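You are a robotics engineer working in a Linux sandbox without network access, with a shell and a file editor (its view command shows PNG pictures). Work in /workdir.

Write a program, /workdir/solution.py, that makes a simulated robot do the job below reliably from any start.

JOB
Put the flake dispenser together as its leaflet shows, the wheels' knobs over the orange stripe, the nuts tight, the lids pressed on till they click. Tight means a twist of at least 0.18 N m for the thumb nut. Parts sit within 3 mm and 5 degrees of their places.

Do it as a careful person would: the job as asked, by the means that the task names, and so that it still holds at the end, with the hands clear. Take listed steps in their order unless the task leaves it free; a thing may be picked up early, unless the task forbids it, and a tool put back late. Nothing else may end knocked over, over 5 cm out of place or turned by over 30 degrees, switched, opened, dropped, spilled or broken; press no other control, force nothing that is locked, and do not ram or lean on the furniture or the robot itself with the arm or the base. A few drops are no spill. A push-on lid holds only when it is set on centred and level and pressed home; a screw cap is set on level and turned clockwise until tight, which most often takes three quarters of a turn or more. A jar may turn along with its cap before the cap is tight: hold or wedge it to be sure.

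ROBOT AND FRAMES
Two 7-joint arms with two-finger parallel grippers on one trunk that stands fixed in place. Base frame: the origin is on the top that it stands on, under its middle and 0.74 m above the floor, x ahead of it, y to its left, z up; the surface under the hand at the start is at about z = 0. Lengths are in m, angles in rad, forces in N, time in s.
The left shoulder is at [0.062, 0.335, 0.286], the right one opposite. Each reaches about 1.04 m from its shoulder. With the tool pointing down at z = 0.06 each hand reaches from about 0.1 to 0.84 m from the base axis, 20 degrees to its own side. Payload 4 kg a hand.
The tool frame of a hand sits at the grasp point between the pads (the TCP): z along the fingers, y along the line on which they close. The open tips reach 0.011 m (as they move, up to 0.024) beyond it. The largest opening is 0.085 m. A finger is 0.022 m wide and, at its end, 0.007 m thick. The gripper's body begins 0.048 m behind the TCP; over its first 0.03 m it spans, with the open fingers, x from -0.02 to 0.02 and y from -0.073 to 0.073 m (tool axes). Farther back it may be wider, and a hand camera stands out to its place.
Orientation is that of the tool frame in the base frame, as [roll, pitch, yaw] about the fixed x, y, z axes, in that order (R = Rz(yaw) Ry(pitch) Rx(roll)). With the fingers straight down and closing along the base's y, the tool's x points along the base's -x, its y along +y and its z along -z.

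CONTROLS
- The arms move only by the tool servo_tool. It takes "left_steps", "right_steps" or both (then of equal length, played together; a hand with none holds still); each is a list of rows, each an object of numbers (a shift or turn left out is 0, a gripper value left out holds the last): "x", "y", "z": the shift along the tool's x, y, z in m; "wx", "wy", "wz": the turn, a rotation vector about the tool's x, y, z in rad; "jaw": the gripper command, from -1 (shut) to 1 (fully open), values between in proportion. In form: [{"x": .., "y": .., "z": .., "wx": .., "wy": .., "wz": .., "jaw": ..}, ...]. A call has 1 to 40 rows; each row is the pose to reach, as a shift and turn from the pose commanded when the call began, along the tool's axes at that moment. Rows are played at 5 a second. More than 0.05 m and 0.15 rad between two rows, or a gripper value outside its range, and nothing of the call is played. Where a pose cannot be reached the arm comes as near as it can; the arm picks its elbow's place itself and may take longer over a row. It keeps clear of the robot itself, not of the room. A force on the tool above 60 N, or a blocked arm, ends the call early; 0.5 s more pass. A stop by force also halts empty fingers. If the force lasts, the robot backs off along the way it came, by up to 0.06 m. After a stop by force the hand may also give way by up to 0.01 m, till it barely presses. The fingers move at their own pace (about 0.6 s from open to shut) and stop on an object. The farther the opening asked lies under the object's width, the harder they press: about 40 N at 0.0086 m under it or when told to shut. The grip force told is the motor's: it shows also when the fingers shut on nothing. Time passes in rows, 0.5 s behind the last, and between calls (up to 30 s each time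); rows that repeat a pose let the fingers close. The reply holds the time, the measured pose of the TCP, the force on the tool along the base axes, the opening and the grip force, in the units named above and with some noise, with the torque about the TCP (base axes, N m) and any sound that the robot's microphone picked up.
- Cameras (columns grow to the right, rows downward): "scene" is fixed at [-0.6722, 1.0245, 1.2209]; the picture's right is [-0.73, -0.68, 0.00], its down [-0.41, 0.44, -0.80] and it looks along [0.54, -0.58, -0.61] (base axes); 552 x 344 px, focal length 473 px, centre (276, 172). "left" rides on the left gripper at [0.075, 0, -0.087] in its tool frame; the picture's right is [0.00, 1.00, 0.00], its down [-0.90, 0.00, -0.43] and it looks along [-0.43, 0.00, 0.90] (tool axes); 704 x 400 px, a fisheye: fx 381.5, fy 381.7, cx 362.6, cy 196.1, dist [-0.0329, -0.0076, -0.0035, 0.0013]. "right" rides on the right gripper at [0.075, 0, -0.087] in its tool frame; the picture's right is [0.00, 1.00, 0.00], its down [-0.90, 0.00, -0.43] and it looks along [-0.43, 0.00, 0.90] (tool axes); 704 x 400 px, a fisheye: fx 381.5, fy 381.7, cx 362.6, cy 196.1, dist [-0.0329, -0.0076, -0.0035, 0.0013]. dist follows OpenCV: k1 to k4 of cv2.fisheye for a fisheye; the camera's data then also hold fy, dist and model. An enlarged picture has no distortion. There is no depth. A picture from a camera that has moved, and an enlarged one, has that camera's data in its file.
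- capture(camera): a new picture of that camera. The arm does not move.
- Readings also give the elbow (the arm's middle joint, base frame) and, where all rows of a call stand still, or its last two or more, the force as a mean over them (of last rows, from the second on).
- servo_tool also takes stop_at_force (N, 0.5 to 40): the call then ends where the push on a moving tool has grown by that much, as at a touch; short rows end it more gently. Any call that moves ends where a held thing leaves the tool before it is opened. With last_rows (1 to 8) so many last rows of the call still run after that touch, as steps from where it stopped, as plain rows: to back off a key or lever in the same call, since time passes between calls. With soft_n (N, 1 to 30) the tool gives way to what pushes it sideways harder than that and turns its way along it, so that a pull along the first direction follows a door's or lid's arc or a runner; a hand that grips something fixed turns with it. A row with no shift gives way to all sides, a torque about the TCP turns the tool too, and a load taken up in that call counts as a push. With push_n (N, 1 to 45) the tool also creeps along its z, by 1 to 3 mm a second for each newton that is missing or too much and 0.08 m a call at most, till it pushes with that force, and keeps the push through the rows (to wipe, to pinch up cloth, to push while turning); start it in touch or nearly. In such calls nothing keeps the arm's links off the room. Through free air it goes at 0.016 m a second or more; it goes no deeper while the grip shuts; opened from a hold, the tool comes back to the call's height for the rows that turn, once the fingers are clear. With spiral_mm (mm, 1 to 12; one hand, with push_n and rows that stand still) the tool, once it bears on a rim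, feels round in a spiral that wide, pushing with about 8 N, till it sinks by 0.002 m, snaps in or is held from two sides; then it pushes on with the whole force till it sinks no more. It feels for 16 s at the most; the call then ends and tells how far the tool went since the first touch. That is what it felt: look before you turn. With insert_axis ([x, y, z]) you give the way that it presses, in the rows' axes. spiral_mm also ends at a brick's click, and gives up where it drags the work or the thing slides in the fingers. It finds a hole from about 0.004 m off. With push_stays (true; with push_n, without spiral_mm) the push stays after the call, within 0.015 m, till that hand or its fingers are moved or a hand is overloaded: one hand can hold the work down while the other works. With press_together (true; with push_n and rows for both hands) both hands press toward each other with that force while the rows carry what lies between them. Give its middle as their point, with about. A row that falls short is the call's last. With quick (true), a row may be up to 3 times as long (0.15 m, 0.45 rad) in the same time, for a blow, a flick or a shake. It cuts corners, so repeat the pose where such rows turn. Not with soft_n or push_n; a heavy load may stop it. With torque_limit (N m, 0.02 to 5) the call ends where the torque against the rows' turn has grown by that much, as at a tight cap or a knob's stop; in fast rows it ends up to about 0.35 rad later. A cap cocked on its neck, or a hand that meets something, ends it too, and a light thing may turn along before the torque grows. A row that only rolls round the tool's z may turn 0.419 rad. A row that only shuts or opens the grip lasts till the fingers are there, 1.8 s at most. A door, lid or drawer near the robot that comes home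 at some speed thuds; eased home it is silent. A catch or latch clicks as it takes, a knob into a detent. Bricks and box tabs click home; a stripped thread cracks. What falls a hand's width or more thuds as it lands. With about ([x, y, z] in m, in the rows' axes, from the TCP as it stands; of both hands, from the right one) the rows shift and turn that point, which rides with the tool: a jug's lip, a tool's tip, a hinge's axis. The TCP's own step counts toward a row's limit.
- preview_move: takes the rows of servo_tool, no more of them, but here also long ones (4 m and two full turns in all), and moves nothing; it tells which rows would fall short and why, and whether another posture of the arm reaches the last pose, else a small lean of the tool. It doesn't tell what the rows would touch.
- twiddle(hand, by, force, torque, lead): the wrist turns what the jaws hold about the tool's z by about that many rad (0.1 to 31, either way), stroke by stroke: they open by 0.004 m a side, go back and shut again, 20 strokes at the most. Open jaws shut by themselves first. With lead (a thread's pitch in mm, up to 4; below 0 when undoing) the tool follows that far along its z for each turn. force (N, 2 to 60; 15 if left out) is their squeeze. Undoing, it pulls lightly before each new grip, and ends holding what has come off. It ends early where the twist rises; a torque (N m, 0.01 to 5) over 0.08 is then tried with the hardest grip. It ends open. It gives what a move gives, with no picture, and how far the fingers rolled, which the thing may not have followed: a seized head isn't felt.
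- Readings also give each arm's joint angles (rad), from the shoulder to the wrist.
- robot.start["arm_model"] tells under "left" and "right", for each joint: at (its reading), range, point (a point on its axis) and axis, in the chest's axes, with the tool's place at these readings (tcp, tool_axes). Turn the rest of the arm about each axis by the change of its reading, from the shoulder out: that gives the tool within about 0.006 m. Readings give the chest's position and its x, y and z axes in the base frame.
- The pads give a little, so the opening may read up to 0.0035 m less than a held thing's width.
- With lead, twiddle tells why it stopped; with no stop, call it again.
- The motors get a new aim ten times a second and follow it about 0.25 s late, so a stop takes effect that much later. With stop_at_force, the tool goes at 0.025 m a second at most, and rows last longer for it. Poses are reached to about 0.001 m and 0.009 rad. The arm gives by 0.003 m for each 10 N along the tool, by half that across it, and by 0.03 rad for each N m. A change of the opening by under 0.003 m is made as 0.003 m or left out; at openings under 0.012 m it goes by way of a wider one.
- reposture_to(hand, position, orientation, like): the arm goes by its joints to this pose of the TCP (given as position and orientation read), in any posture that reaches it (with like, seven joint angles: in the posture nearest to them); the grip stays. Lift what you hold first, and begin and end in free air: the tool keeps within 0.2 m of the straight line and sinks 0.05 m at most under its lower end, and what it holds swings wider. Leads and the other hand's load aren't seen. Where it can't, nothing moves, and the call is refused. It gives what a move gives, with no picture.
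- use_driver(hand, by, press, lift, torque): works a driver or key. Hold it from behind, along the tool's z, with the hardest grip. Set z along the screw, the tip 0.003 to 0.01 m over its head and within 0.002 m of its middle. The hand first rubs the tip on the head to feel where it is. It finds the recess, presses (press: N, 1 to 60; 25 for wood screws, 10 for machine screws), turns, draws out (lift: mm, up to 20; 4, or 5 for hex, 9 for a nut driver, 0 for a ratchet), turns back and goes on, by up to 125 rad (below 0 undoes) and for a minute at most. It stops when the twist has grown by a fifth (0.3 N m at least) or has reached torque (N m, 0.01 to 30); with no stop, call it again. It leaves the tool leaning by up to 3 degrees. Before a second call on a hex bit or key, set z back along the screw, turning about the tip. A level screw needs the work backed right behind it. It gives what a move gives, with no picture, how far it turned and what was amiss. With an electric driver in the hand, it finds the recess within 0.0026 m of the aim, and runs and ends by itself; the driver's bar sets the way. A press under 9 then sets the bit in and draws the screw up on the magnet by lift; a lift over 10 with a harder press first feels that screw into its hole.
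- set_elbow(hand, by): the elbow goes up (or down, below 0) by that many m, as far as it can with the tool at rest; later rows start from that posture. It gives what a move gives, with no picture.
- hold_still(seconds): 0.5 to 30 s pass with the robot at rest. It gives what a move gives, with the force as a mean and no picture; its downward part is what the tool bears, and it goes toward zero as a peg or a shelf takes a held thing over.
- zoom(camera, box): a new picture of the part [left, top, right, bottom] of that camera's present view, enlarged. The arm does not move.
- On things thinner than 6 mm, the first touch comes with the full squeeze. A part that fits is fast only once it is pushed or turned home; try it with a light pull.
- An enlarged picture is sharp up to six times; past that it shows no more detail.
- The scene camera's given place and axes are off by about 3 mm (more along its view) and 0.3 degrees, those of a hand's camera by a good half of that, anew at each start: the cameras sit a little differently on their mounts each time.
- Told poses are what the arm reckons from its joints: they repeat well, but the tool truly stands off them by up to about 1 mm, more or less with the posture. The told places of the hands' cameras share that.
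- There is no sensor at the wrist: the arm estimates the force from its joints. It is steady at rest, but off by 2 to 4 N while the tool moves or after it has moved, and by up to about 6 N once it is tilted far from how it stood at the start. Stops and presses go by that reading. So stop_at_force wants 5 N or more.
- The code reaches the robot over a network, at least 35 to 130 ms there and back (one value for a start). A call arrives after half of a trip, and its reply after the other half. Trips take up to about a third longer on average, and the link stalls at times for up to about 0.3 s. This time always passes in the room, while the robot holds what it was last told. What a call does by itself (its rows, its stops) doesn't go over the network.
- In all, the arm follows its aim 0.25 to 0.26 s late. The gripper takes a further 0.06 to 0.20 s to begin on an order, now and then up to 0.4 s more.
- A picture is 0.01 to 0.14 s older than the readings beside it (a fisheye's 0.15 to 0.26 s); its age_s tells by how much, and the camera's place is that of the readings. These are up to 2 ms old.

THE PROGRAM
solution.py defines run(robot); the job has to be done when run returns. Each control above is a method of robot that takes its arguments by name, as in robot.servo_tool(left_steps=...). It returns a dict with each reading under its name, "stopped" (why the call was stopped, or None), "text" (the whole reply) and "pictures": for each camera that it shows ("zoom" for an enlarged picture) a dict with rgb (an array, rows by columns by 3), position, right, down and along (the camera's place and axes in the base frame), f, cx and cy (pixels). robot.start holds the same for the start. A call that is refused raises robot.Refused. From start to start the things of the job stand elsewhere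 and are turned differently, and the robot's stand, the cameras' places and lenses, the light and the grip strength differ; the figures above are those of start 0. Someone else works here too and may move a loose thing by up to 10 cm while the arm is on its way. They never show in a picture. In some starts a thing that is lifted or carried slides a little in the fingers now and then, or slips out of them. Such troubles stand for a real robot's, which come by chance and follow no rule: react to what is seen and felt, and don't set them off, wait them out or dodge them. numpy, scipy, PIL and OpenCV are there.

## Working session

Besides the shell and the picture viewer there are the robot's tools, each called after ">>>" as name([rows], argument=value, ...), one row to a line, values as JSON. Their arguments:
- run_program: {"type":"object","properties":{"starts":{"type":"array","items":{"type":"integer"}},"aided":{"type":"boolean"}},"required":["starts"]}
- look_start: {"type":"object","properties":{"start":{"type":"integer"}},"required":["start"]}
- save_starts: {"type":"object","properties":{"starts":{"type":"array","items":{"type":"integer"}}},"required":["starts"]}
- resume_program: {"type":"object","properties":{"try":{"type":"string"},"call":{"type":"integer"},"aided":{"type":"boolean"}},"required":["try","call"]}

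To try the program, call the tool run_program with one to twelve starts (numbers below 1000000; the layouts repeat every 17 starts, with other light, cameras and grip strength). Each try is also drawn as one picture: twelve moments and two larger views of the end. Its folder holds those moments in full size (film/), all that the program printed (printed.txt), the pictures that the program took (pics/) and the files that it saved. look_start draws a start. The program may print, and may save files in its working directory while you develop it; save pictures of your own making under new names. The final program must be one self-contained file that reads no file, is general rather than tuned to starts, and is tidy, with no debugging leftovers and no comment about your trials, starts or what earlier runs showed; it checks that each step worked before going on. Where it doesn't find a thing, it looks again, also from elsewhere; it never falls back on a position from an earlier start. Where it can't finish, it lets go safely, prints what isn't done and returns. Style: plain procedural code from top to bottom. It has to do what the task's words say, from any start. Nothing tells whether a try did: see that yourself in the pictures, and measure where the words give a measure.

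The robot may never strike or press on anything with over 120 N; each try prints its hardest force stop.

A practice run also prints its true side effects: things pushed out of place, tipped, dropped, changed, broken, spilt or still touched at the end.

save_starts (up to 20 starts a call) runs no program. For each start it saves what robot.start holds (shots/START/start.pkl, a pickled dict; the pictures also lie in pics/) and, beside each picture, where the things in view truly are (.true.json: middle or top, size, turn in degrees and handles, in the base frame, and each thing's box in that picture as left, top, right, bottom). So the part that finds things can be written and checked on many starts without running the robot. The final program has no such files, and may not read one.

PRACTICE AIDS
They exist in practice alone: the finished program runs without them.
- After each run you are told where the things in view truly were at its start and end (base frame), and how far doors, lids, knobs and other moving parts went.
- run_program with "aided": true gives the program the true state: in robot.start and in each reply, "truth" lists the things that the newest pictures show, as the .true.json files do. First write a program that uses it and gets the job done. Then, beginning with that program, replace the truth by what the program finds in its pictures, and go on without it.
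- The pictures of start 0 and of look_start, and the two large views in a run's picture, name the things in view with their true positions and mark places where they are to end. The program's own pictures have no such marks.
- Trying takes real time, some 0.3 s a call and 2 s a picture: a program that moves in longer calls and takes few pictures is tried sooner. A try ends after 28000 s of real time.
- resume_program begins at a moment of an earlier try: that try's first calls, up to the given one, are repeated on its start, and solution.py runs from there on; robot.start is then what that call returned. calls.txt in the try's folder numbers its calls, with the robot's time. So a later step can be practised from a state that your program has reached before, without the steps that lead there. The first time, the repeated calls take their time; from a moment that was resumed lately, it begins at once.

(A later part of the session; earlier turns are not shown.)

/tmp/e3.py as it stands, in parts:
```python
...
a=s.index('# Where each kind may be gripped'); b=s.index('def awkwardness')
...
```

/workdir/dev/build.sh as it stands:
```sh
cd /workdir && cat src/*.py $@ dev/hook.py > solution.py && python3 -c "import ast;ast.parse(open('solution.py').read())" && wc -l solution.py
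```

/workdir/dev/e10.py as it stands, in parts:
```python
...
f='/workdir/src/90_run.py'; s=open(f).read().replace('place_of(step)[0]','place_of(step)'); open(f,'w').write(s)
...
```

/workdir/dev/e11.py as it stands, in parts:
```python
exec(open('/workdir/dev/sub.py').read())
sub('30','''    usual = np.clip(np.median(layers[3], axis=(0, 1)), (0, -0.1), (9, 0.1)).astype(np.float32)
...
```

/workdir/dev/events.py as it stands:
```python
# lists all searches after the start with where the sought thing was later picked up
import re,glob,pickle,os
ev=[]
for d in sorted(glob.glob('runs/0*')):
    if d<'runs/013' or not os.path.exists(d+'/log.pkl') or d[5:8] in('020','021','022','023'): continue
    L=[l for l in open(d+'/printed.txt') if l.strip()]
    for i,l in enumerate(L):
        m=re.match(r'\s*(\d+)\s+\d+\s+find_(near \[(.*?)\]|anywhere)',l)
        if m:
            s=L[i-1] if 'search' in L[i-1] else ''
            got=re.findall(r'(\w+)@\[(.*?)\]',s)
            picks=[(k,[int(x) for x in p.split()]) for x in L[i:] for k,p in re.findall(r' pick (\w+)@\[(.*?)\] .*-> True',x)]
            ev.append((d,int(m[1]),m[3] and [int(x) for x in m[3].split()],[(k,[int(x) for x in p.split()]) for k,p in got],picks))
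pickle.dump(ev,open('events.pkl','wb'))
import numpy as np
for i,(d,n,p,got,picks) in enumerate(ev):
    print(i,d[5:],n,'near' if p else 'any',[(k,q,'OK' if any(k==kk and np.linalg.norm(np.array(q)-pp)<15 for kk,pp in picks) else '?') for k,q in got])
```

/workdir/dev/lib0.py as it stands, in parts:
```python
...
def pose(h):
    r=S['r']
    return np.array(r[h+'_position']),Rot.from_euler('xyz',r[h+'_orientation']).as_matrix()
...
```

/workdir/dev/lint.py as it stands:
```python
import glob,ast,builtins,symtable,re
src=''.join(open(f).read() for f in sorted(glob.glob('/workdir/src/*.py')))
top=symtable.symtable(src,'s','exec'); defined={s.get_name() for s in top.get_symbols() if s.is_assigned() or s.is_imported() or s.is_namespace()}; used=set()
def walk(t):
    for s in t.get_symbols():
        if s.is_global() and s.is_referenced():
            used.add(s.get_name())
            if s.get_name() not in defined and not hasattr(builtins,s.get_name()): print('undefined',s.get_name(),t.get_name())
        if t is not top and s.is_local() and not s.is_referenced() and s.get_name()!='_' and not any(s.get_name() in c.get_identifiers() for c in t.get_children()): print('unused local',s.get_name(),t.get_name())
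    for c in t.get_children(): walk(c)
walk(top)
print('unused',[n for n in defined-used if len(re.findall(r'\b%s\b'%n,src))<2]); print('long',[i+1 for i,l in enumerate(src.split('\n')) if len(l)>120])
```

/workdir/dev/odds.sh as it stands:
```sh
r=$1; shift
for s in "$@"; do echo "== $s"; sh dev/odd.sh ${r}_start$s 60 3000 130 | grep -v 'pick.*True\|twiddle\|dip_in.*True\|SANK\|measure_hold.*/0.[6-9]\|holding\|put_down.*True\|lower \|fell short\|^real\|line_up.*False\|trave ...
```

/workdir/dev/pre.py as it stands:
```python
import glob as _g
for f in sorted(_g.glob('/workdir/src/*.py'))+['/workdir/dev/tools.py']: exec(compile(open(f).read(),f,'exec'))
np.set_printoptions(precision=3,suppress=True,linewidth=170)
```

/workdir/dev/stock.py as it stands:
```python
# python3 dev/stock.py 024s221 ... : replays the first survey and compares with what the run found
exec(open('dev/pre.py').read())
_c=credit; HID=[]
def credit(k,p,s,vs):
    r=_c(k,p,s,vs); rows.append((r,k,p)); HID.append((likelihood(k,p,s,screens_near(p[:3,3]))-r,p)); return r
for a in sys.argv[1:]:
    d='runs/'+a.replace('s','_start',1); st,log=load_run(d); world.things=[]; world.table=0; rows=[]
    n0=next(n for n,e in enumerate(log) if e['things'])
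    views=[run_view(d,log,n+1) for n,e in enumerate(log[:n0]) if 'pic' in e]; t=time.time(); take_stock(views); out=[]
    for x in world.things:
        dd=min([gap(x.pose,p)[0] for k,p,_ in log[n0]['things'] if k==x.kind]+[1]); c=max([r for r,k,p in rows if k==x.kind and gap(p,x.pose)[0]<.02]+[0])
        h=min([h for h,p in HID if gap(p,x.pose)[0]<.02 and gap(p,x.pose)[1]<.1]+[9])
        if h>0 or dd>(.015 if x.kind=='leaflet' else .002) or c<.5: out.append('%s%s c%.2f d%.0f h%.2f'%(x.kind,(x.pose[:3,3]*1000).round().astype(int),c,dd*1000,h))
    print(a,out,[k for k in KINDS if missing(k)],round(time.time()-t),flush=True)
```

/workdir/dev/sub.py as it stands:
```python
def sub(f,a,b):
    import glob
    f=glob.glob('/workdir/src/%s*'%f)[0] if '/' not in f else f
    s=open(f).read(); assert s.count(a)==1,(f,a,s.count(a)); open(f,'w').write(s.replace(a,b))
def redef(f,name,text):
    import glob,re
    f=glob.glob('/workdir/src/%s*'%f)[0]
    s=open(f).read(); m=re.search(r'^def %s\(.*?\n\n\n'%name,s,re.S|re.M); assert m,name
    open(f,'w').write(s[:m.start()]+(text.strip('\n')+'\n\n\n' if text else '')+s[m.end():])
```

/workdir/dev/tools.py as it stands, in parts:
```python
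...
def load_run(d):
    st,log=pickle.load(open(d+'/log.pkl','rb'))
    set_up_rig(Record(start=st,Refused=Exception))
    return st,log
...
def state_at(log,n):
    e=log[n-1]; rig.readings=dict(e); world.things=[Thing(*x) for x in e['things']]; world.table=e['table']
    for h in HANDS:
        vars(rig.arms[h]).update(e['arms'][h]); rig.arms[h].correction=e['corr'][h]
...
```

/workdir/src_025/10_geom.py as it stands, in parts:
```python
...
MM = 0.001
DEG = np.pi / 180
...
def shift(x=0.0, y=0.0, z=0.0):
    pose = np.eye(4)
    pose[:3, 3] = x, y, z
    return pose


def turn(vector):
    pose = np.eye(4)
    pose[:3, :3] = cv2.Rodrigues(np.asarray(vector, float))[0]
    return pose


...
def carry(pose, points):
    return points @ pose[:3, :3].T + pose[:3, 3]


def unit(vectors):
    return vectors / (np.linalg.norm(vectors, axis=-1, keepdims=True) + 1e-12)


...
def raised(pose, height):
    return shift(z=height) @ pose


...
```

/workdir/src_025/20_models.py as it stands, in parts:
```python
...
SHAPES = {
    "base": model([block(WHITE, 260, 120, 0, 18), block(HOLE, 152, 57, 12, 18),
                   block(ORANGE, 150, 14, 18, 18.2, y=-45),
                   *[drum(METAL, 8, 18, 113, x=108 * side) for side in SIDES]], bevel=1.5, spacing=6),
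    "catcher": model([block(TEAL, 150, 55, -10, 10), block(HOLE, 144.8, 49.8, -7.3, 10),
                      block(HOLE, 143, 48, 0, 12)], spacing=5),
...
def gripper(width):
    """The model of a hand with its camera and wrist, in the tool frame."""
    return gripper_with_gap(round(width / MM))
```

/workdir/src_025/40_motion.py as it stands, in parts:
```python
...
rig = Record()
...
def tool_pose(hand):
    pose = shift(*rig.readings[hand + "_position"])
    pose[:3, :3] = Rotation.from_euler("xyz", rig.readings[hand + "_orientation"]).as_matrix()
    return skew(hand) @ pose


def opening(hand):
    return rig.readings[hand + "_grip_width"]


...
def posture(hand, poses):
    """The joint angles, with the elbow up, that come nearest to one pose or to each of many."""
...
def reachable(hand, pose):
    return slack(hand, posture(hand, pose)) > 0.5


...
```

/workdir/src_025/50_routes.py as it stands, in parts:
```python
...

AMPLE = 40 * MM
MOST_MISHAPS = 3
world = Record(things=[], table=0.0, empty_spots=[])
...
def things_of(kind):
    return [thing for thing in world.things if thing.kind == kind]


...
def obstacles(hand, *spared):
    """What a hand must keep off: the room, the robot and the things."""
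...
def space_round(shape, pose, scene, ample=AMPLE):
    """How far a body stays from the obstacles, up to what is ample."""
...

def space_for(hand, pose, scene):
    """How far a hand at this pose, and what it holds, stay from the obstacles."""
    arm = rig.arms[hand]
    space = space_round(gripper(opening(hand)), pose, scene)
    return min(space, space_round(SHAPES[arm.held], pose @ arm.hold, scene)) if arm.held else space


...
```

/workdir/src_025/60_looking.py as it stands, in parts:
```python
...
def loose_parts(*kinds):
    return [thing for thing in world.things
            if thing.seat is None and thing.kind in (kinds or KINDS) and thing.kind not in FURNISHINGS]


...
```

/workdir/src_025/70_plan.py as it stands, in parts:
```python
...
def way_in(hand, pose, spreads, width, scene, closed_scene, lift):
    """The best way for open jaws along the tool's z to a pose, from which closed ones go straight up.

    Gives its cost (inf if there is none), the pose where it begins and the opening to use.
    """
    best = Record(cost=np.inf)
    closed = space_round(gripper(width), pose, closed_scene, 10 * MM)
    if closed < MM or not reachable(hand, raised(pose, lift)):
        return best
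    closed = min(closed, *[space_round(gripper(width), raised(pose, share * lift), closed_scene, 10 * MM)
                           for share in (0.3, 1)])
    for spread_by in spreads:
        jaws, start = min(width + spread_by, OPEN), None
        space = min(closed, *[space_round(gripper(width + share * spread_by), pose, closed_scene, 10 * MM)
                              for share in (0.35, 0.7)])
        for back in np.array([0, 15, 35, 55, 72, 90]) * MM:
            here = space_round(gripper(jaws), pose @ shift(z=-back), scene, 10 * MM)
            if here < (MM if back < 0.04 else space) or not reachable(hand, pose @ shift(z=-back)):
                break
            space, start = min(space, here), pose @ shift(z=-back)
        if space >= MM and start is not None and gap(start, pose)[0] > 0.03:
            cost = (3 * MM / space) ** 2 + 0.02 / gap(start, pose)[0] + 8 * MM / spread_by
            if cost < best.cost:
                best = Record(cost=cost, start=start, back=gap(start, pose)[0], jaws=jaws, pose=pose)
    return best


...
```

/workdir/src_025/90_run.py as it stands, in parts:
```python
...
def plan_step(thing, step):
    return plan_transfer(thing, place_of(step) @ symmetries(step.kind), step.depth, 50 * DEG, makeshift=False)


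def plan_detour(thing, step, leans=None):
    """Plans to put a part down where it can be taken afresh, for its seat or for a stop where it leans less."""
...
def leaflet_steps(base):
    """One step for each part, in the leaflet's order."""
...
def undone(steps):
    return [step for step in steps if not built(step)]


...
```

View /workdir/v/a.png

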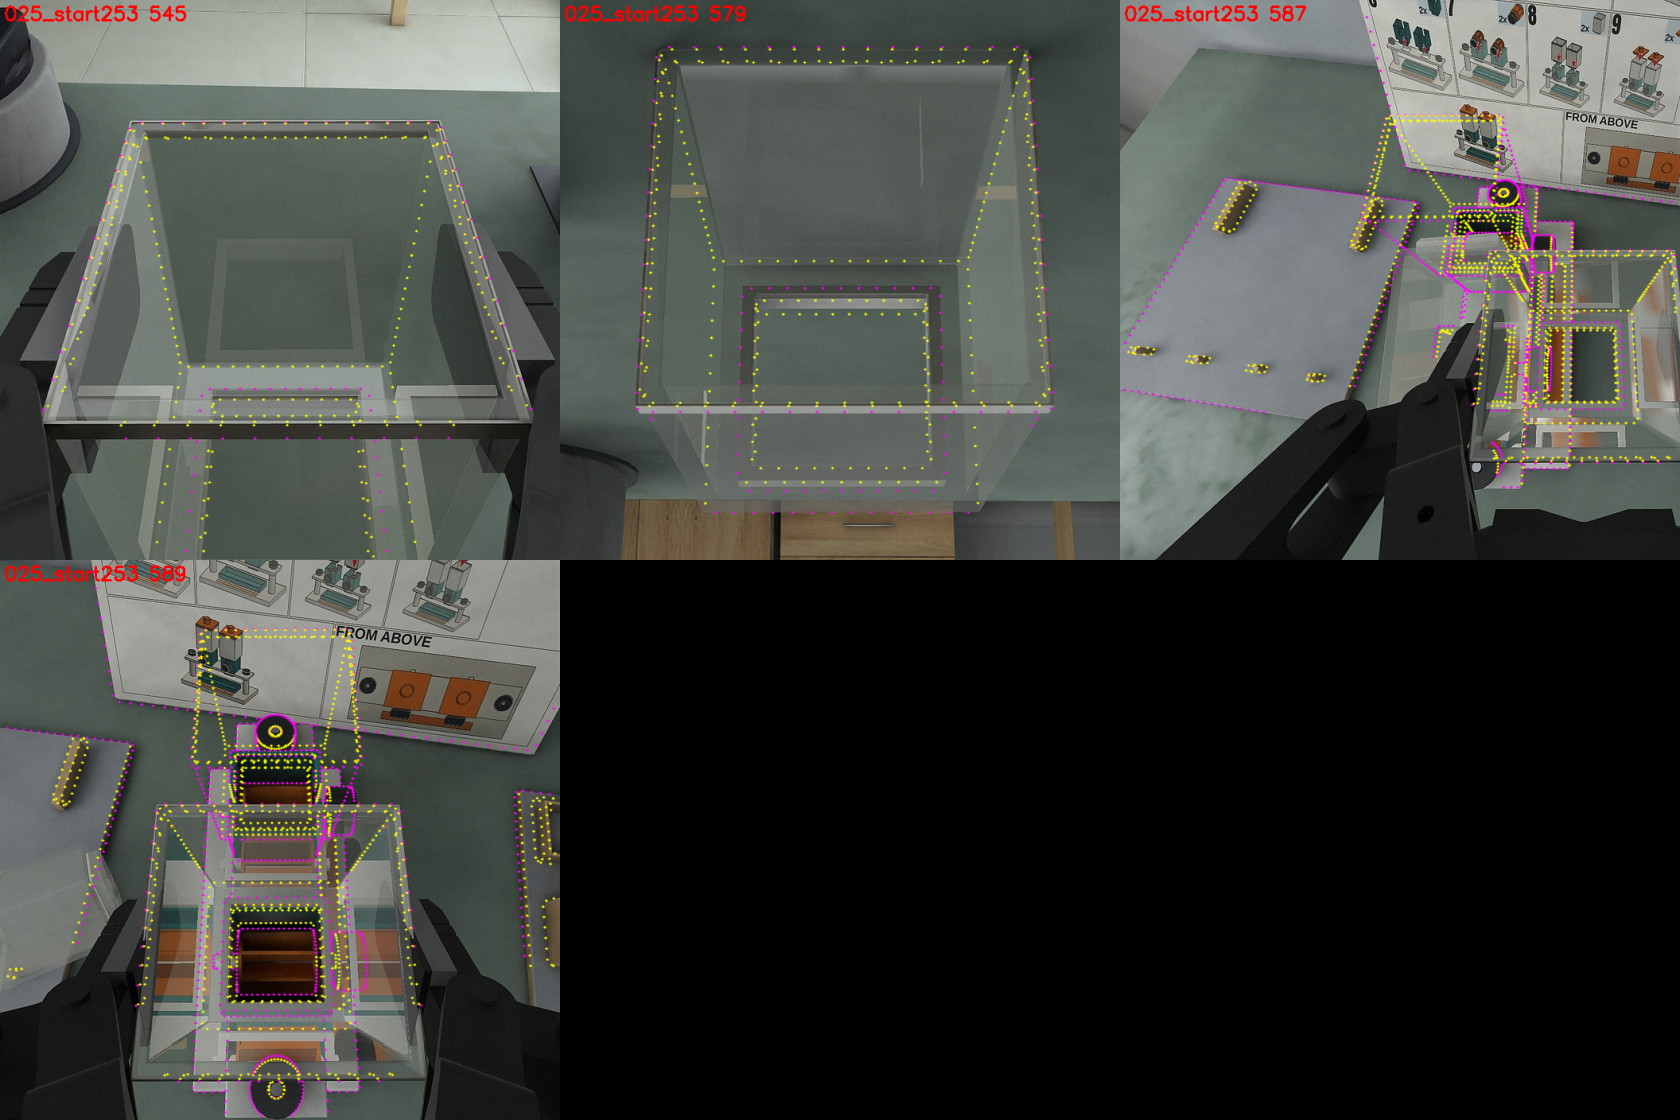

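```bash
cd /workdir && grep -l 'leant\|blocked' runs/01[5-9]*/printed.txt runs/02*/printed.txt; cat > dev/swing.py <<'E'
exec(open('dev/pre.py').read())
R=[]
for d in sorted(glob.glob('runs/01[79]*')+glob.glob('runs/02[45]*')):
    st,log=load_run(d)
    for n,e in enumerate(log):
        if e['control']!='servo_tool' or not e['things']: continue
        h='left' if 'left_steps' in e['args'] else 'right'; rig.readings=e; a=rig.arms[h]; T=tool_pose(h); w=carry(T,-Z*a.links[2]); el=np.array(e[h+'_elbow'])
        if w[2]>.33: continue
        ax=unit(w-a.shoulder); o=el-a.shoulder; o-=ax*(ax@o); up=unit(Z-ax*ax[2]); phi=np.arctan2(o@np.cross(ax,up),o@up)/DEG
        P=np.vstack([carry(p,SHAPES[k].skin) for k,p,_ in e['things']]); L=el-w; f=np.clip((P-w)@L/(L@L),0,1); dist=np.linalg.norm(P-w-f[:,None]*L,axis=1)
        R.append((phi,w[2],dist.min(),f[dist.argmin()],d[5:],n+1))
phi=np.abs([r[0] for r in R]); wz=np.array([r[1] for r in R])
print(rig.arms['left'].links,len(R),np.percentile(phi,[50,90,99,100]),np.percentile(phi[wz<.25],[50,90,99,100]),(wz<.25).sum())
seen=set()
for r in sorted(R,key=lambda r:r[2])[:40]:
    if (r[4],r[5]//3) not in seen: print('phi %.0f wz %.3f d %.3f f %.2f %s %d'%r); seen.add((r[4],r[5]//3))
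E
python3 dev/swing.py
```

```text
runs/025_start253/printed.txt
[0.421 0.314 0.31 ] 319 [18.546 54.917 88.275 88.774] [43.272 61.773 88.652 88.774] 125
phi 47 wz 0.190 d 0.030 f 0.44 025_start253 546
phi 47 wz 0.196 d 0.033 f 0.43 025_start253 544
phi -43 wz 0.204 d 0.068 f 0.00 019_start221 166
phi 47 wz 0.201 d 0.068 f 0.00 017_start205 305
phi 88 wz 0.131 d 0.070 f 0.46 024_start221 193
phi 88 wz 0.133 d 0.071 f 0.46 025_start255 170
phi 48 wz 0.181 d 0.076 f 0.00 017_start205 307
phi -44 wz 0.183 d 0.077 f 0.00 019_start221 164
phi 43 wz 0.228 d 0.077 f 0.00 017_start233 447
phi 43 wz 0.154 d 0.079 f 0.36 025_start253 764
phi 43 wz 0.154 d 0.080 f 0.36 025_start253 765
phi 87 wz 0.139 d 0.080 f 0.00 025_start255 171
phi 88 wz 0.148 d 0.082 f 0.45 024_start221 191
phi 45 wz 0.195 d 0.088 f 0.06 017_start210 494
phi 54 wz 0.203 d 0.088 f 0.06 024_start244 382
phi 47 wz 0.209 d 0.092 f 0.00 017_start205 309
phi 8 wz 0.252 d 0.093 f 0.34 017_start210 667
phi 9 wz 0.260 d 0.094 f 0.35 024_start244 551
phi 44 wz 0.214 d 0.094 f 0.00 017_start233 445
phi 54 wz 0.218 d 0.098 f 0.04 024_start244 380
phi -44 wz 0.223 d 0.100 f 0.00 019_start221 161
phi 89 wz 0.174 d 0.100 f 0.45 025_start255 166
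```

```bash
cd /workdir && sed -i 's/d\[5:\],n+1))$/d[5:],n+1)); Q.append((phi,posture(h,T)[4]\/DEG,posture(h,T)[5]\/DEG,posture(h,T)[3]\/DEG,w[2],h=="left",np.arctan2(-T[:3,2]@np.cross(ax,up),-T[:3,2]@up)\/DEG))/; s/^R=\[\]/R=[];Q=[]/' dev/swing.py && python3 - <<'E'
s=open('/workdir/dev/swing.py').read()
s=s[:s.index('phi=np.abs')]+'''
Q=np.array(Q); seen=set()
for q in Q[np.argsort(Q[:,6])]:
    k=(round(q[0]/15),round(q[6]/15))
    if k not in seen: seen.add(k); print('phi %4.0f j5 %4.0f j6 %4.0f j4 %4.0f wz %.2f L%d  back %4.0f'%tuple(q))
'''
open('/workdir/dev/swing2.py','w').write(s)
E
python3 dev/swing2.py
```

```text
phi  -60 j5  -63 j6   71 j4   93 wz 0.26 L1  back  -59
phi   24 j5  -51 j6   81 j4   87 wz 0.28 L1  back  -56
phi  -50 j5  -50 j6   82 j4   85 wz 0.27 L1  back  -56
phi  -49 j5  -45 j6   88 j4   73 wz 0.23 L1  back  -52
phi  -31 j5  -43 j6   62 j4  137 wz 0.20 L1  back  -52
phi  -55 j5  -52 j6   62 j4   97 wz 0.33 L1  back  -45
phi    6 j5  -40 j6   60 j4  110 wz 0.27 L1  back  -37
phi    9 j5  -32 j6   70 j4  102 wz 0.31 L1  back  -37
phi  -57 j5  -29 j6   65 j4   78 wz 0.32 L1  back  -28
phi   28 j5  -13 j6   69 j4  114 wz 0.29 L0  back  -18
phi   14 j5  -24 j6   43 j4   93 wz 0.32 L1  back  -16
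phi   -4 j5  -36 j6   23 j4  133 wz 0.32 L0  back  -14
phi   -9 j5  -14 j6   51 j4   88 wz 0.33 L1  back  -11
phi   42 j5  -14 j6   29 j4  129 wz 0.32 L1  back   -7
phi   15 j5  -12 j6   29 j4  131 wz 0.33 L1  back   -6
phi  -16 j5   -4 j6   53 j4   45 wz 0.33 L1  back   -3
phi   33 j5    0 j6   46 j4   83 wz 0.33 L0  back    0
phi    6 j5   13 j6   27 j4  134 wz 0.33 L1  back    6
phi  -62 j5   13 j6   30 j4  129 wz 0.32 L0  back    7
phi   13 j5   17 j6   34 j4  123 wz 0.32 L0  back   10
phi   -7 j5   27 j6   24 j4  131 wz 0.33 L1  back   11
phi   30 j5   23 j6   38 j4   53 wz 0.32 L0  back   15
phi  -38 j5   21 j6   40 j4  131 wz 0.31 L0  back   15
phi   -9 j5   17 j6   71 j4   98 wz 0.25 L0  back   20
phi   17 j5   25 j6   58 j4   97 wz 0.30 L0  back   23
phi  -18 j5   30 j6   49 j4  111 wz 0.29 L0  back   23
phi   -4 j5   37 j6   47 j4  117 wz 0.28 L0  back   28
phi   31 j5   51 j6   33 j4   55 wz 0.32 L0  back   30
phi   45 j5   35 j6   81 j4   70 wz 0.33 L0  back   38
phi    1 j5   26 j6   76 j4  115 wz 0.27 L0  back   39
phi    9 j5   29 j6   78 j4  108 wz 0.31 L0  back   41
phi   37 j5   59 j6   55 j4  104 wz 0.29 L0  back   45
phi   -9 j5   45 j6   69 j4   97 wz 0.26 L0  back   46
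phi   54 j5   41 j6  101 j4   53 wz 0.24 L0  back   50
phi    5 j5   51 j6   69 j4  112 wz 0.30 L0  back   53
phi   70 j5   44 j6   96 j4   62 wz 0.24 L0  back   53
phi  -13 j5   46 j6   69 j4  127 wz 0.25 L0  back   55
phi   46 j5   48 j6   86 j4   78 wz 0.28 L0  back   55
phi   87 j5   50 j6  111 j4   44 wz 0.14 L0  back   61
phi   58 j5   48 j6  101 j4   71 wz 0.18 L0  back   63
```

```bash
cd /workdir && python3 - <<'E'
exec(open('dev/sub.py').read())
redef('50','space_for','''
def space_by_forearm(hand, pose, scene):
    """How far the things stay from a forearm, whose elbow may swing aside, mostly so as to untwist the wrist."""
    arm, space = rig.arms[hand], AMPLE
    wrist = carry(pose, -Z * arm.links[2])
    points = scene.points[scene.points[:, 2] > wrist[2] - FOREARM_RADIUS - AMPLE] - wrist
    if len(points):
        angles = posture(hand, pose)
        elbow = arm.shoulder + carry(turn(-Z * angles[0]) @ turn(Y * angles[1]), Z * arm.links[0])
        for swing in 0.6 * angles[4] + np.array([-45, 0, 45]) * DEG:
            forearm = carry(turn(swing * unit(wrist - arm.shoulder)), elbow - wrist)
            nearest = np.outer(np.clip(points @ forearm / (forearm @ forearm), 0.2, 1), forearm)
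            space = min(space, np.linalg.norm(points - nearest, axis=1).min() - FOREARM_RADIUS)
    return space


def space_for(hand, pose, scene):
    """How far a hand at this pose, its forearm and what it holds stay from the obstacles."""
    arm = rig.arms[hand]
    space = min(space_round(gripper(opening(hand)), pose, scene), space_by_forearm(hand, pose, scene))
    return min(space, space_round(SHAPES[arm.held], pose @ arm.hold, scene)) if arm.held else space
''')
sub('50','AMPLE = 40 * MM\n','AMPLE, FOREARM_RADIUS = 40 * MM, 50 * MM\n')
sub('70','''    if closed < MM or not reachable(hand, raised(pose, lift)):
        return best
''','''    if closed < MM or not reachable(hand, raised(pose, lift)) or space_by_forearm(hand, pose, scene) < 10 * MM:
        return best
''')
sub('70','''            here = space_round(gripper(jaws), pose @ shift(z=-back), scene, 10 * MM)
            if here < (MM if back < 0.04 else space) or not reachable(hand, pose @ shift(z=-back)):
                break
            space, start = min(space, here), pose @ shift(z=-back)
''','''            drawn = pose @ shift(z=-back)
            here = min(space_round(gripper(jaws), drawn, scene, 10 * MM), space_by_forearm(hand, drawn, scene))
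            if here < (MM if back < 0.04 else space) or not reachable(hand, drawn):
                break
            space, start = min(space, here), drawn
''')
E
cat > /tmp/t.py <<'E'
exec(open('dev/pre.py').read())
st,log=load_run('runs/025_start253')
for n in (543,544,546,764):
    state_at(log,n); print(n,space_by_forearm('right',tool_pose('right'),obstacles('right')))
state_at(log,533); step=undone(leaflet_steps(things_of('base')[0]))[0]; th=loose_parts('hopper')[0]
t=time.time(); p=plan_step(th,step) or plan_detour(th,step); print(step.kind,p.hand,p.cost,p.target.pose[:3,2:].T,time.time()-t)
E
python3 /tmp/t.py; cat dev/droptest.py dev/dres.py; ls *.pkl
```

```text
543 0.04
544 -0.03308113198801562
546 -0.034373857166578065
764 0.004641177663824457
hopper right 16.875594994790823 [[ 0.     0.966 -0.259]
 [ 0.26  -0.145  0.047]] 6.1053688526153564
exec(open('/workdir/dev/pre.py').read())
cases=pickle.load(open('/workdir/drops%s.pkl'%sys.argv[1],'rb')); last=None; res=[]
only=None
if len(sys.argv)>3: only=[r[0] for r in pickle.load(open('/workdir/dres%s_%s.pkl'%(sys.argv[1],sys.argv[3]),'rb')) if r[2] not in sys.argv[4:]+['direct']]
for i,(d,n,kind,T) in enumerate(cases):
    if only is not None and i not in only: continue
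    if d!=last: st,log=load_run(d); last=d
    state_at(log,n)
    for a in rig.arms.values(): a.held=None; a.mishaps=[]
    step=undone(leaflet_steps(things_of('base')[0]))[0]; th=Thing(kind,T); world.things.append(th); t=time.time()
    how='direct' if plan_step(th,step) else 'detour' if plan_detour(th,step) else 'tumble' if 'plan_tumble' in globals() and plan_tumble(th) else 'NONE'
    res.append((i,kind,how,time.time()-t,T)); pickle.dump(res,open('/workdir/dres%s_%s.pkl'%(sys.argv[1],sys.argv[2]),'wb'))
import pickle,sys,numpy as np,collections
np.set_printoptions(precision=2,suppress=True)
R=[(k,*r) for k in '12' for r in pickle.load(open('/workdir/dres%s_%s.pkl'%(k,sys.argv[1]),'rb'))]
for kind in dict.fromkeys(r[2] for r in R): print(kind,dict(collections.Counter(r[3] for r in R if r[2]==kind)),'max %.0f s'%max(r[4] for r in R if r[2]==kind))
for k,i,kind,how,t,T in sorted(R,key=lambda r:(r[2],r[5][2,2])):
    if how in sys.argv[2:]: print('%s:%d'%(k,i),kind,*(T[:3,3]*1000).round().astype(int),'up',*T[2,:3].round(1))
dres1_a.pkl
dres1_b.pkl
dres1_c.pkl
dres2_a.pkl
dres2_b.pkl
dres2_c.pkl
drops1.pkl
drops2.pkl
events.pkl
```

```bash
cd /workdir && (python3 dev/droptest.py 1 d &  python3 dev/droptest.py 2 d; wait); python3 dev/dres.py c; python3 dev/dres.py d NONE
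```

```text
catcher {'direct': 33, 'NONE': 3, 'detour': 2} max 16 s
pillar {'direct': 35, 'detour': 23} max 6 s
plate {'detour': 2, 'direct': 29, 'NONE': 1} max 7 s
nut {'detour': 33, 'direct': 24, 'NONE': 1} max 20 s
chute {'detour': 47, 'direct': 19, 'NONE': 4} max 8 s
wheel {'detour': 19, 'direct': 46, 'NONE': 1} max 10 s
hopper {'detour': 42, 'direct': 22} max 9 s
lid {'direct': 29, 'detour': 26, 'NONE': 1} max 14 s
catcher {'direct': 33, 'NONE': 2, 'detour': 3} max 18 s
pillar {'direct': 35, 'detour': 23} max 5 s
plate {'detour': 2, 'direct': 29, 'NONE': 1} max 6 s
nut {'detour': 33, 'direct': 24, 'NONE': 1} max 19 s
chute {'detour': 47, 'direct': 19, 'NONE': 4} max 7 s
wheel {'detour': 19, 'direct': 46, 'NONE': 1} max 9 s
hopper {'detour': 42, 'direct': 22} max 9 s
lid {'direct': 29, 'detour': 26, 'NONE': 1} max 13 s
1:33 catcher 180 167 11 up 0.0 -0.1 -1.0
2:2 catcher 230 19 78 up 0.2 1.0 0.0
2:79 chute 353 -218 41 up 0.3 -0.9 -0.2
2:182 chute 285 0 49 up 0.3 1.0 -0.1
2:213 chute 415 -244 49 up -1.0 -0.0 0.0
1:81 chute 428 -322 42 up -0.8 -0.6 0.0
2:123 lid 512 -224 10 up -0.1 -0.5 -0.9
2:143 nut 508 -7 12 up 1.0 -0.0 -0.0
2:42 plate 366 134 77 up 0.0 -1.0 0.0
2:83 wheel 87 79 12 up 1.0 0.0 0.0
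```

```bash
cd /workdir && sh dev/build.sh; python3 dev/lint.py | grep -v 'unused local'; rm -rf src_026; cp -r src src_026
```

```text
2142 solution.py
unused ['run']
long []
```

>>> run_program(starts=[270,258,259,260,261,262,263,264])

```text
start 270: the program ran to its end; ended at 3217 s after 1151 calls; force stops 0; side effects: none; picture: runs/026_start270/film.png
truly, at the start (base frame, m): dispenser base middle [0.362, 0.001, 0.052], turned 6.0 degrees; crumb catcher middle [0.38, 0.292, 0.013], turned -92.0 degrees; bridge plate middle [0.47, 0.289, 0.021], turned -92.0 degrees; pillar middle [0.256, 0.468, 0.005], turned -171.0 degrees; chute middle [0.302, -0.212, 0.038], turned 89.0 degrees; paddle wheel middle [0.28, -0.267, 0.02], turned -92.0 degrees; hopper middle [0.457, -0.253, 0.053], turned -92.0 degrees; pillar middle [0.306, 0.151, 0.03], turned 126.0 degrees; chute middle [0.361, -0.43, 0.04], turned -92.0 degrees; paddle wheel middle [0.275, -0.407, 0.02], turned -92.0 degrees; hopper middle [0.544, -0.521, 0.024], turned -134.0 degrees; thumb nut middle [0.302, 0.347, 0.011], turned -161.0 degrees; hopper lid middle [0.295, -0.334, 0.017], turned -93.0 degrees; thumb nut middle [0.318, 0.215, 0.011], turned 156.0 degrees; hopper lid middle [0.454, -0.343, 0.02], turned -92.0 degrees; dispenser leaflet middle [0.647, -0.028, 0.127], turned -93.0 degrees
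truly, at the end (base frame, m): dispenser base middle [0.362, 0.002, 0.052], turned 6.0 degrees; crumb catcher middle [0.363, 0.002, 0.017], turned 6.0 degrees; bridge plate middle [0.363, 0.002, 0.087], turned 6.0 degrees; pillar middle [0.255, -0.008, 0.048], turned 132.0 degrees; chute middle [0.318, -0.003, 0.108], turned 6.0 degrees; paddle wheel middle [0.024, -0.059, 0.012], turned 107.0 degrees; hopper middle [0.457, -0.253, 0.053], turned -92.0 degrees; pillar middle [0.47, 0.013, 0.048], turned 135.0 degrees; chute middle [0.408, 0.007, 0.108], turned 6.0 degrees; paddle wheel middle [0.409, 0.001, 0.112], turned 6.0 degrees; hopper middle [0.544, -0.521, 0.024], turned -134.0 degrees; thumb nut middle [0.255, -0.009, 0.099], turned -175.0 degrees; hopper lid middle [0.295, -0.334, 0.017], turned -93.0 degrees; thumb nut middle [0.47, 0.013, 0.099], turned 116.0 degrees; hopper lid middle [0.454, -0.343, 0.02], turned -92.0 degrees; hopper board middle [0.364, -0.34, 0.009], turned -92.0 degrees

start 258: the program ran to its end; ended at 1915 s after 676 calls; force stops 0; side effects: none; picture: runs/026_start258/film.png
truly, at the start (base frame, m): dispenser base middle [0.291, 0.006, 0.053], turned 60.0 degrees; crumb catcher middle [0.387, 0.254, 0.014], turned 107.0 degrees; bridge plate middle [0.486, 0.288, 0.022], turned -93.0 degrees; pillar middle [0.359, 0.378, 0.039], turned -170.0 degrees; chute middle [0.356, -0.245, 0.041], turned -93.0 degrees; paddle wheel middle [0.268, -0.26, 0.022], turned -93.0 degrees; hopper middle [0.446, -0.251, 0.054], turned -93.0 degrees; pillar middle [0.306, 0.203, 0.039], turned -93.0 degrees; chute middle [0.345, -0.425, 0.041], turned -93.0 degrees; paddle wheel middle [0.267, -0.34, 0.022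], turned -156.0 degrees; hopper middle [0.435, -0.43, 0.054], turned -93.0 degrees; thumb nut middle [0.313, 0.331, 0.012], turned -93.0 degrees; hopper lid middle [0.351, -0.335, 0.021], turned -93.0 degrees; thumb nut middle [0.431, 0.399, 0.012], turned -62.0 degrees; hopper lid middle [0.44, -0.34, 0.021], turned -93.0 degrees; dispenser leaflet middle [0.634, -0.043, 0.129], turned -94.0 degrees
truly, at the end (base frame, m): dispenser base middle [0.284, 0.011, 0.053], turned 57.0 degrees; crumb catcher middle [0.285, 0.01, 0.018], turned 57.0 degrees; bridge plate middle [0.285, 0.01, 0.088], turned -123.0 degrees; pillar middle [0.344, 0.101, 0.049], turned 130.0 degrees; chute middle [0.309, 0.048, 0.109], turned -123.0 degrees; paddle wheel middle [0.314, 0.045, 0.114], turned 57.0 degrees; hopper middle [0.309, 0.047, 0.182], turned -33.0 degrees; pillar middle [0.226, -0.079, 0.049], turned -132.0 degrees; chute middle [0.261, -0.027, 0.109], turned -123.0 degrees; paddle wheel middle [0.268, -0.032, 0.114], turned 57.0 degrees; hopper middle [0.261, -0.027, 0.182], turned -33.0 degrees; thumb nut middle [0.225, -0.079, 0.1], turned -124.0 degrees; hopper lid middle [0.261, -0.027, 0.236], turned -33.0 degrees; thumb nut middle [0.343, 0.101, 0.1], turned -121.0 degrees; hopper lid middle [0.309, 0.047, 0.236], turned -33.0 degrees; hopper board middle [0.351, -0.335, 0.01], turned -93.0 degrees

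start 259: the program ran to its end; ended at 1911 s after 672 calls; force stops 0; side effects: none; picture: runs/026_start259/film.png
truly, at the start (base frame, m): dispenser base middle [0.341, 0.015, 0.055], turned -35.0 degrees; crumb catcher middle [0.347, 0.301, 0.016], turned -84.0 degrees; bridge plate middle [0.437, 0.311, 0.024], turned -84.0 degrees; pillar middle [0.321, 0.41, 0.041], turned 31.0 degrees; chute middle [0.326, -0.306, 0.041], turned 125.0 degrees; paddle wheel middle [0.348, -0.179, 0.024], turned 171.0 degrees; hopper middle [0.497, -0.197, 0.056], turned -83.0 degrees; pillar middle [0.273, 0.197, 0.041], turned -84.0 degrees; chute middle [0.447, -0.499, 0.024], turned -172.0 degrees; paddle wheel middle [0.34, -0.377, 0.024], turned -83.0 degrees; hopper middle [0.518, -0.376, 0.056], turned -83.0 degrees; thumb nut middle [0.259, 0.324, 0.014], turned -84.0 degrees; hopper lid middle [0.418, -0.297, 0.023], turned -83.0 degrees; thumb nut middle [0.291, 0.276, 0.014], turned 166.0 degrees; hopper lid middle [0.507, -0.287, 0.023], turned -83.0 degrees; dispenser leaflet middle [0.63, 0.106, 0.131], turned -83.0 degrees
truly, at the end (base frame, m): dispenser base middle [0.342, 0.015, 0.055], turned -35.0 degrees; crumb catcher middle [0.341, 0.016, 0.02], turned -35.0 degrees; bridge plate middle [0.342, 0.016, 0.09], turned -35.0 degrees; pillar middle [0.254, 0.077, 0.051], turned -33.0 degrees; chute middle [0.305, 0.041, 0.111], turned -34.0 degrees; paddle wheel middle [0.301, 0.036, 0.116], turned -34.0 degrees; hopper middle [0.38, -0.01, 0.184], turned -35.0 degrees; pillar middle [0.43, -0.046, 0.051], turned -96.0 degrees; chute middle [0.379, -0.01, 0.111], turned -35.0 degrees; paddle wheel middle [0.375, -0.016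, 0.116], turned -35.0 degrees; hopper middle [0.305, 0.041, 0.184], turned -34.0 degrees; thumb nut middle [0.253, 0.077, 0.102], turned -95.0 degrees; hopper lid middle [0.38, -0.01, 0.239], turned -35.0 degrees; thumb nut middle [0.43, -0.046, 0.102], turned 169.0 degrees; hopper lid middle [0.305, 0.041, 0.239], turned -34.0 degrees; pillar board middle [0.353, 0.301, 0.009], turned -84.0 degrees

start 260: the program ran to its end; ended at 1942 s after 683 calls; force stops 0; side effects: none; picture: runs/026_start260/film.png
truly, at the start (base frame, m): dispenser base middle [0.373, 0.0, 0.055], turned -75.0 degrees; crumb catcher middle [0.298, 0.286, 0.016], turned 95.0 degrees; bridge plate middle [0.404, 0.3, 0.024], turned -87.0 degrees; pillar middle [0.244, 0.408, 0.041], turned 108.0 degrees; chute middle [0.353, -0.18, 0.024], turned -13.0 degrees; paddle wheel middle [0.262, -0.34, 0.024], turned -32.0 degrees; hopper middle [0.44, -0.282, 0.056], turned -95.0 degrees; pillar middle [0.245, 0.174, 0.041], turned -22.0 degrees; chute middle [0.335, -0.454, 0.043], turned -95.0 degrees; paddle wheel middle [0.25, -0.426, 0.024], turned -95.0 degrees; hopper middle [0.425, -0.461, 0.056], turned -95.0 degrees; thumb nut middle [0.297, 0.422, 0.014], turned 21.0 degrees; hopper lid middle [0.343, -0.364, 0.023], turned -95.0 degrees; thumb nut middle [0.233, 0.226, 0.014], turned -104.0 degrees; hopper lid middle [0.433, -0.372, 0.023], turned -95.0 degrees; dispenser leaflet middle [0.592, -0.019, 0.131], turned -89.0 degrees
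truly, at the end (base frame, m): dispenser base middle [0.375, 0.001, 0.055], turned -75.0 degrees; crumb catcher middle [0.375, 0.002, 0.02], turned 105.0 degrees; bridge plate middle [0.375, 0.001, 0.09], turned -75.0 degrees; pillar middle [0.402, -0.103, 0.051], turned 158.0 degrees; chute middle [0.387, -0.043, 0.111], turned -75.0 degrees; paddle wheel middle [0.356, 0.042, 0.116], turned -75.0 degrees; hopper middle [0.364, 0.044, 0.184], turned -75.0 degrees; pillar middle [0.347, 0.105, 0.051], turned -23.0 degrees; chute middle [0.364, 0.044, 0.111], turned -75.0 degrees; paddle wheel middle [0.379, -0.045, 0.116], turned -75.0 degrees; hopper middle [0.387, -0.043, 0.184], turned -75.0 degrees; thumb nut middle [0.402, -0.103, 0.102], turned 92.0 degrees; hopper lid middle [0.387, -0.043, 0.238], turned -75.0 degrees; thumb nut middle [0.347, 0.105, 0.102], turned -123.0 degrees; hopper lid middle [0.364, 0.044, 0.238], turned -75.0 degrees; hopper board middle [0.343, -0.364, 0.012], turned -95.0 degrees

start 261: the program ran to its end; ended at 1898 s after 670 calls; force stops 0; side effects: none; picture: runs/026_start261/film.png
truly, at the start (base frame, m): dispenser base middle [0.334, 0.055, 0.052], turned 26.0 degrees; crumb catcher middle [0.352, 0.315, 0.013], turned -89.0 degrees; bridge plate middle [0.442, 0.316, 0.021], turned -89.0 degrees; pillar middle [0.424, 0.486, 0.03], turned -65.0 degrees; chute middle [0.293, -0.095, 0.021], turned 16.0 degrees; paddle wheel middle [0.3, -0.224, 0.021], turned -87.0 degrees; hopper middle [0.501, -0.083, 0.025], turned -1.0 degrees; pillar middle [0.296, 0.217, 0.038], turned -51.0 degrees; chute middle [0.353, -0.499, 0.021], turned -100.0 degrees; paddle wheel middle [0.307, -0.364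, 0.021], turned -87.0 degrees; hopper middle [0.485, -0.375, 0.053], turned -87.0 degrees; thumb nut middle [0.276, 0.387, 0.011], turned -73.0 degrees; hopper lid middle [0.391, -0.29, 0.02], turned -87.0 degrees; thumb nut middle [0.364, 0.208, 0.011], turned -65.0 degrees; hopper lid middle [0.48, -0.285, 0.02], turned -87.0 degrees; dispenser leaflet middle [0.643, 0.029, 0.128], turned -88.0 degrees
truly, at the end (base frame, m): dispenser base middle [0.334, 0.055, 0.052], turned 26.0 degrees; crumb catcher middle [0.334, 0.055, 0.017], turned 26.0 degrees; bridge plate middle [0.334, 0.055, 0.087], turned 26.0 degrees; pillar middle [0.431, 0.102, 0.048], turned -122.0 degrees; chute middle [0.374, 0.074, 0.108], turned 26.0 degrees; paddle wheel middle [0.377, 0.068, 0.113], turned 26.0 degrees; hopper middle [0.294, 0.035, 0.181], turned 26.0 degrees; pillar middle [0.237, 0.008, 0.048], turned -71.0 degrees; chute middle [0.294, 0.035, 0.108], turned 26.0 degrees; paddle wheel middle [0.297, 0.031, 0.113], turned 26.0 degrees; hopper middle [0.375, 0.074, 0.181], turned -63.0 degrees; thumb nut middle [0.236, 0.008, 0.099], turned -32.0 degrees; hopper lid middle [0.294, 0.035, 0.235], turned -64.0 degrees; thumb nut middle [0.431, 0.102, 0.099], turned -101.0 degrees; hopper lid middle [0.375, 0.074, 0.235], turned -63.0 degrees; pillar board middle [0.357, 0.315, 0.006], turned -89.0 degrees

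start 262: the program ran to its end; ended at 1832 s after 630 calls; force stops 0; side effects: none; picture: runs/026_start262/film.png
truly, at the start (base frame, m): dispenser base middle [0.336, -0.024, 0.054], turned 23.0 degrees; crumb catcher middle [0.273, 0.316, 0.015], turned -77.0 degrees; bridge plate middle [0.361, 0.337, 0.023], turned -77.0 degrees; pillar middle [0.237, 0.428, 0.04], turned -116.0 degrees; chute middle [0.382, -0.245, 0.042], turned -84.0 degrees; paddle wheel middle [0.297, -0.274, 0.023], turned -84.0 degrees; hopper middle [0.471, -0.236, 0.055], turned -84.0 degrees; pillar middle [0.252, 0.195, 0.04], turned 12.0 degrees; chute middle [0.401, -0.424, 0.042], turned -84.0 degrees; paddle wheel middle [0.312, -0.414, 0.023], turned -84.0 degrees; hopper middle [0.49, -0.414, 0.055], turned -84.0 degrees; thumb nut middle [0.205, 0.282, 0.013], turned 29.0 degrees; hopper lid middle [0.391, -0.335, 0.022], turned -84.0 degrees; thumb nut middle [0.31, 0.207, 0.013], turned -137.0 degrees; hopper lid middle [0.481, -0.325, 0.022], turned -84.0 degrees; dispenser leaflet middle [0.6, 0.031, 0.13], turned -84.0 degrees
truly, at the end (base frame, m): dispenser base middle [0.337, -0.023, 0.054], turned 23.0 degrees; crumb catcher middle [0.337, -0.022, 0.019], turned -157.0 degrees; bridge plate middle [0.338, -0.024, 0.089], turned 23.0 degrees; pillar middle [0.238, -0.065, 0.05], turned -73.0 degrees; chute middle [0.296, -0.041, 0.11], turned 23.0 degrees; paddle wheel middle [0.299, -0.046, 0.115], turned 23.0 degrees; hopper middle [0.379, -0.006, 0.183], turned -67.0 degrees; pillar middle [0.437, 0.019, 0.05], turned -30.0 degrees; chute middle [0.379, -0.006, 0.11], turned 23.0 degrees; paddle wheel middle [0.382, -0.013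, 0.115], turned 23.0 degrees; hopper middle [0.296, -0.041, 0.183], turned -67.0 degrees; thumb nut middle [0.238, -0.066, 0.101], turned -58.0 degrees; hopper lid middle [0.296, -0.041, 0.237], turned -67.0 degrees; thumb nut middle [0.436, 0.019, 0.101], turned -175.0 degrees; hopper lid middle [0.379, -0.006, 0.237], turned -67.0 degrees; pillar board middle [0.278, 0.317, 0.008], turned -77.0 degrees

start 263: the program ran to its end; ended at 2221 s after 799 calls; force stops 0; side effects: none; picture: runs/026_start263/film.png
truly, at the start (base frame, m): dispenser base middle [0.281, -0.021, 0.052], turned 178.0 degrees; crumb catcher middle [0.319, 0.278, 0.013], turned -77.0 degrees; bridge plate middle [0.428, 0.263, 0.021], turned -87.0 degrees; pillar middle [0.364, 0.42, 0.03], turned -18.0 degrees; chute middle [0.302, -0.264, 0.04], turned -93.0 degrees; paddle wheel middle [0.214, -0.278, 0.021], turned -93.0 degrees; hopper middle [0.392, -0.269, 0.053], turned -93.0 degrees; pillar middle [0.259, 0.158, 0.038], turned -87.0 degrees; chute middle [0.291, -0.443, 0.04], turned -93.0 degrees; paddle wheel middle [0.205, -0.418, 0.021], turned -93.0 degrees; hopper middle [0.199, -0.499, 0.047], turned -144.0 degrees; thumb nut middle [0.334, 0.139, 0.011], turned -69.0 degrees; hopper lid middle [0.297, -0.353, 0.02], turned -93.0 degrees; thumb nut middle [0.255, 0.22, 0.011], turned -87.0 degrees; hopper lid middle [0.386, -0.359, 0.02], turned -93.0 degrees; dispenser leaflet middle [0.586, -0.098, 0.128], turned -94.0 degrees
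truly, at the end (base frame, m): dispenser base middle [0.282, -0.022, 0.052], turned 178.0 degrees; crumb catcher middle [0.283, -0.022, 0.017], turned -2.0 degrees; bridge plate middle [0.283, -0.022, 0.087], turned -2.0 degrees; pillar middle [0.174, -0.018, 0.048], turned -99.0 degrees; chute middle [0.328, -0.023, 0.108], turned -2.0 degrees; paddle wheel middle [0.239, -0.013, 0.113], turned 178.0 degrees; hopper middle [0.239, -0.02, 0.181], turned -2.0 degrees; pillar middle [0.39, -0.025, 0.048], turned -109.0 degrees; chute middle [0.238, -0.02, 0.108], turned -2.0 degrees; paddle wheel middle [0.328, -0.016, 0.113], turned 178.0 degrees; hopper middle [0.328, -0.024, 0.181], turned -3.0 degrees; thumb nut middle [0.174, -0.019, 0.099], turned -133.0 degrees; hopper lid middle [0.328, -0.024, 0.235], turned -93.0 degrees; thumb nut middle [0.39, -0.026, 0.099], turned -143.0 degrees; hopper lid middle [0.239, -0.02, 0.235], turned -2.0 degrees; hopper board middle [0.296, -0.353, 0.009], turned -93.0 degrees

start 264: the program ran to its end; ended at 1940 s after 687 calls; force stops 0; side effects: none; picture: runs/026_start264/film.png
truly, at the start (base frame, m): dispenser base middle [0.296, 0.043, 0.05], turned -134.0 degrees; crumb catcher middle [0.333, 0.328, 0.011], turned -82.0 degrees; bridge plate middle [0.422, 0.341, 0.019], turned -82.0 degrees; pillar middle [0.26, 0.439, 0.036], turned -79.0 degrees; chute middle [0.31, -0.285, 0.036], turned 29.0 degrees; paddle wheel middle [0.294, -0.214, 0.018], turned -83.0 degrees; hopper middle [0.467, -0.174, 0.051], turned -83.0 degrees; pillar middle [0.271, 0.357, 0.036], turned 17.0 degrees; chute middle [0.399, -0.363, 0.038], turned -83.0 degrees; paddle wheel middle [0.31, -0.353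, 0.018], turned -83.0 degrees; hopper middle [0.576, -0.446, 0.022], turned -53.0 degrees; thumb nut middle [0.308, 0.498, 0.001], turned -70.0 degrees; hopper lid middle [0.316, -0.429, 0.012], turned 94.0 degrees; thumb nut middle [0.274, 0.302, 0.009], turned -40.0 degrees; hopper lid middle [0.478, -0.263, 0.018], turned -83.0 degrees; hopper board middle [0.388, -0.274, 0.007], turned -83.0 degrees
truly, at the end (base frame, m): dispenser base middle [0.296, 0.044, 0.05], turned -135.0 degrees; crumb catcher middle [0.296, 0.044, 0.015], turned -135.0 degrees; bridge plate middle [0.296, 0.044, 0.085], turned -134.0 degrees; pillar middle [0.22, -0.033, 0.046], turned -36.0 degrees; chute middle [0.265, 0.012, 0.106], turned 45.0 degrees; paddle wheel middle [0.323, 0.081, 0.111], turned -134.0 degrees; hopper middle [0.328, 0.075, 0.179], turned -44.0 degrees; pillar middle [0.372, 0.121, 0.046], turned 98.0 degrees; chute middle [0.328, 0.076, 0.106], turned 46.0 degrees; paddle wheel middle [0.26, 0.017, 0.111], turned -135.0 degrees; hopper middle [0.265, 0.011, 0.179], turned -45.0 degrees; thumb nut middle [0.22, -0.033, 0.097], turned -178.0 degrees; hopper lid middle [0.265, 0.011, 0.233], turned -135.0 degrees; thumb nut middle [0.372, 0.121, 0.097], turned -68.0 degrees; hopper lid middle [0.328, 0.075, 0.233], turned -44.0 degrees; pillar board middle [0.338, 0.328, 0.004], turned -82.0 degrees
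```

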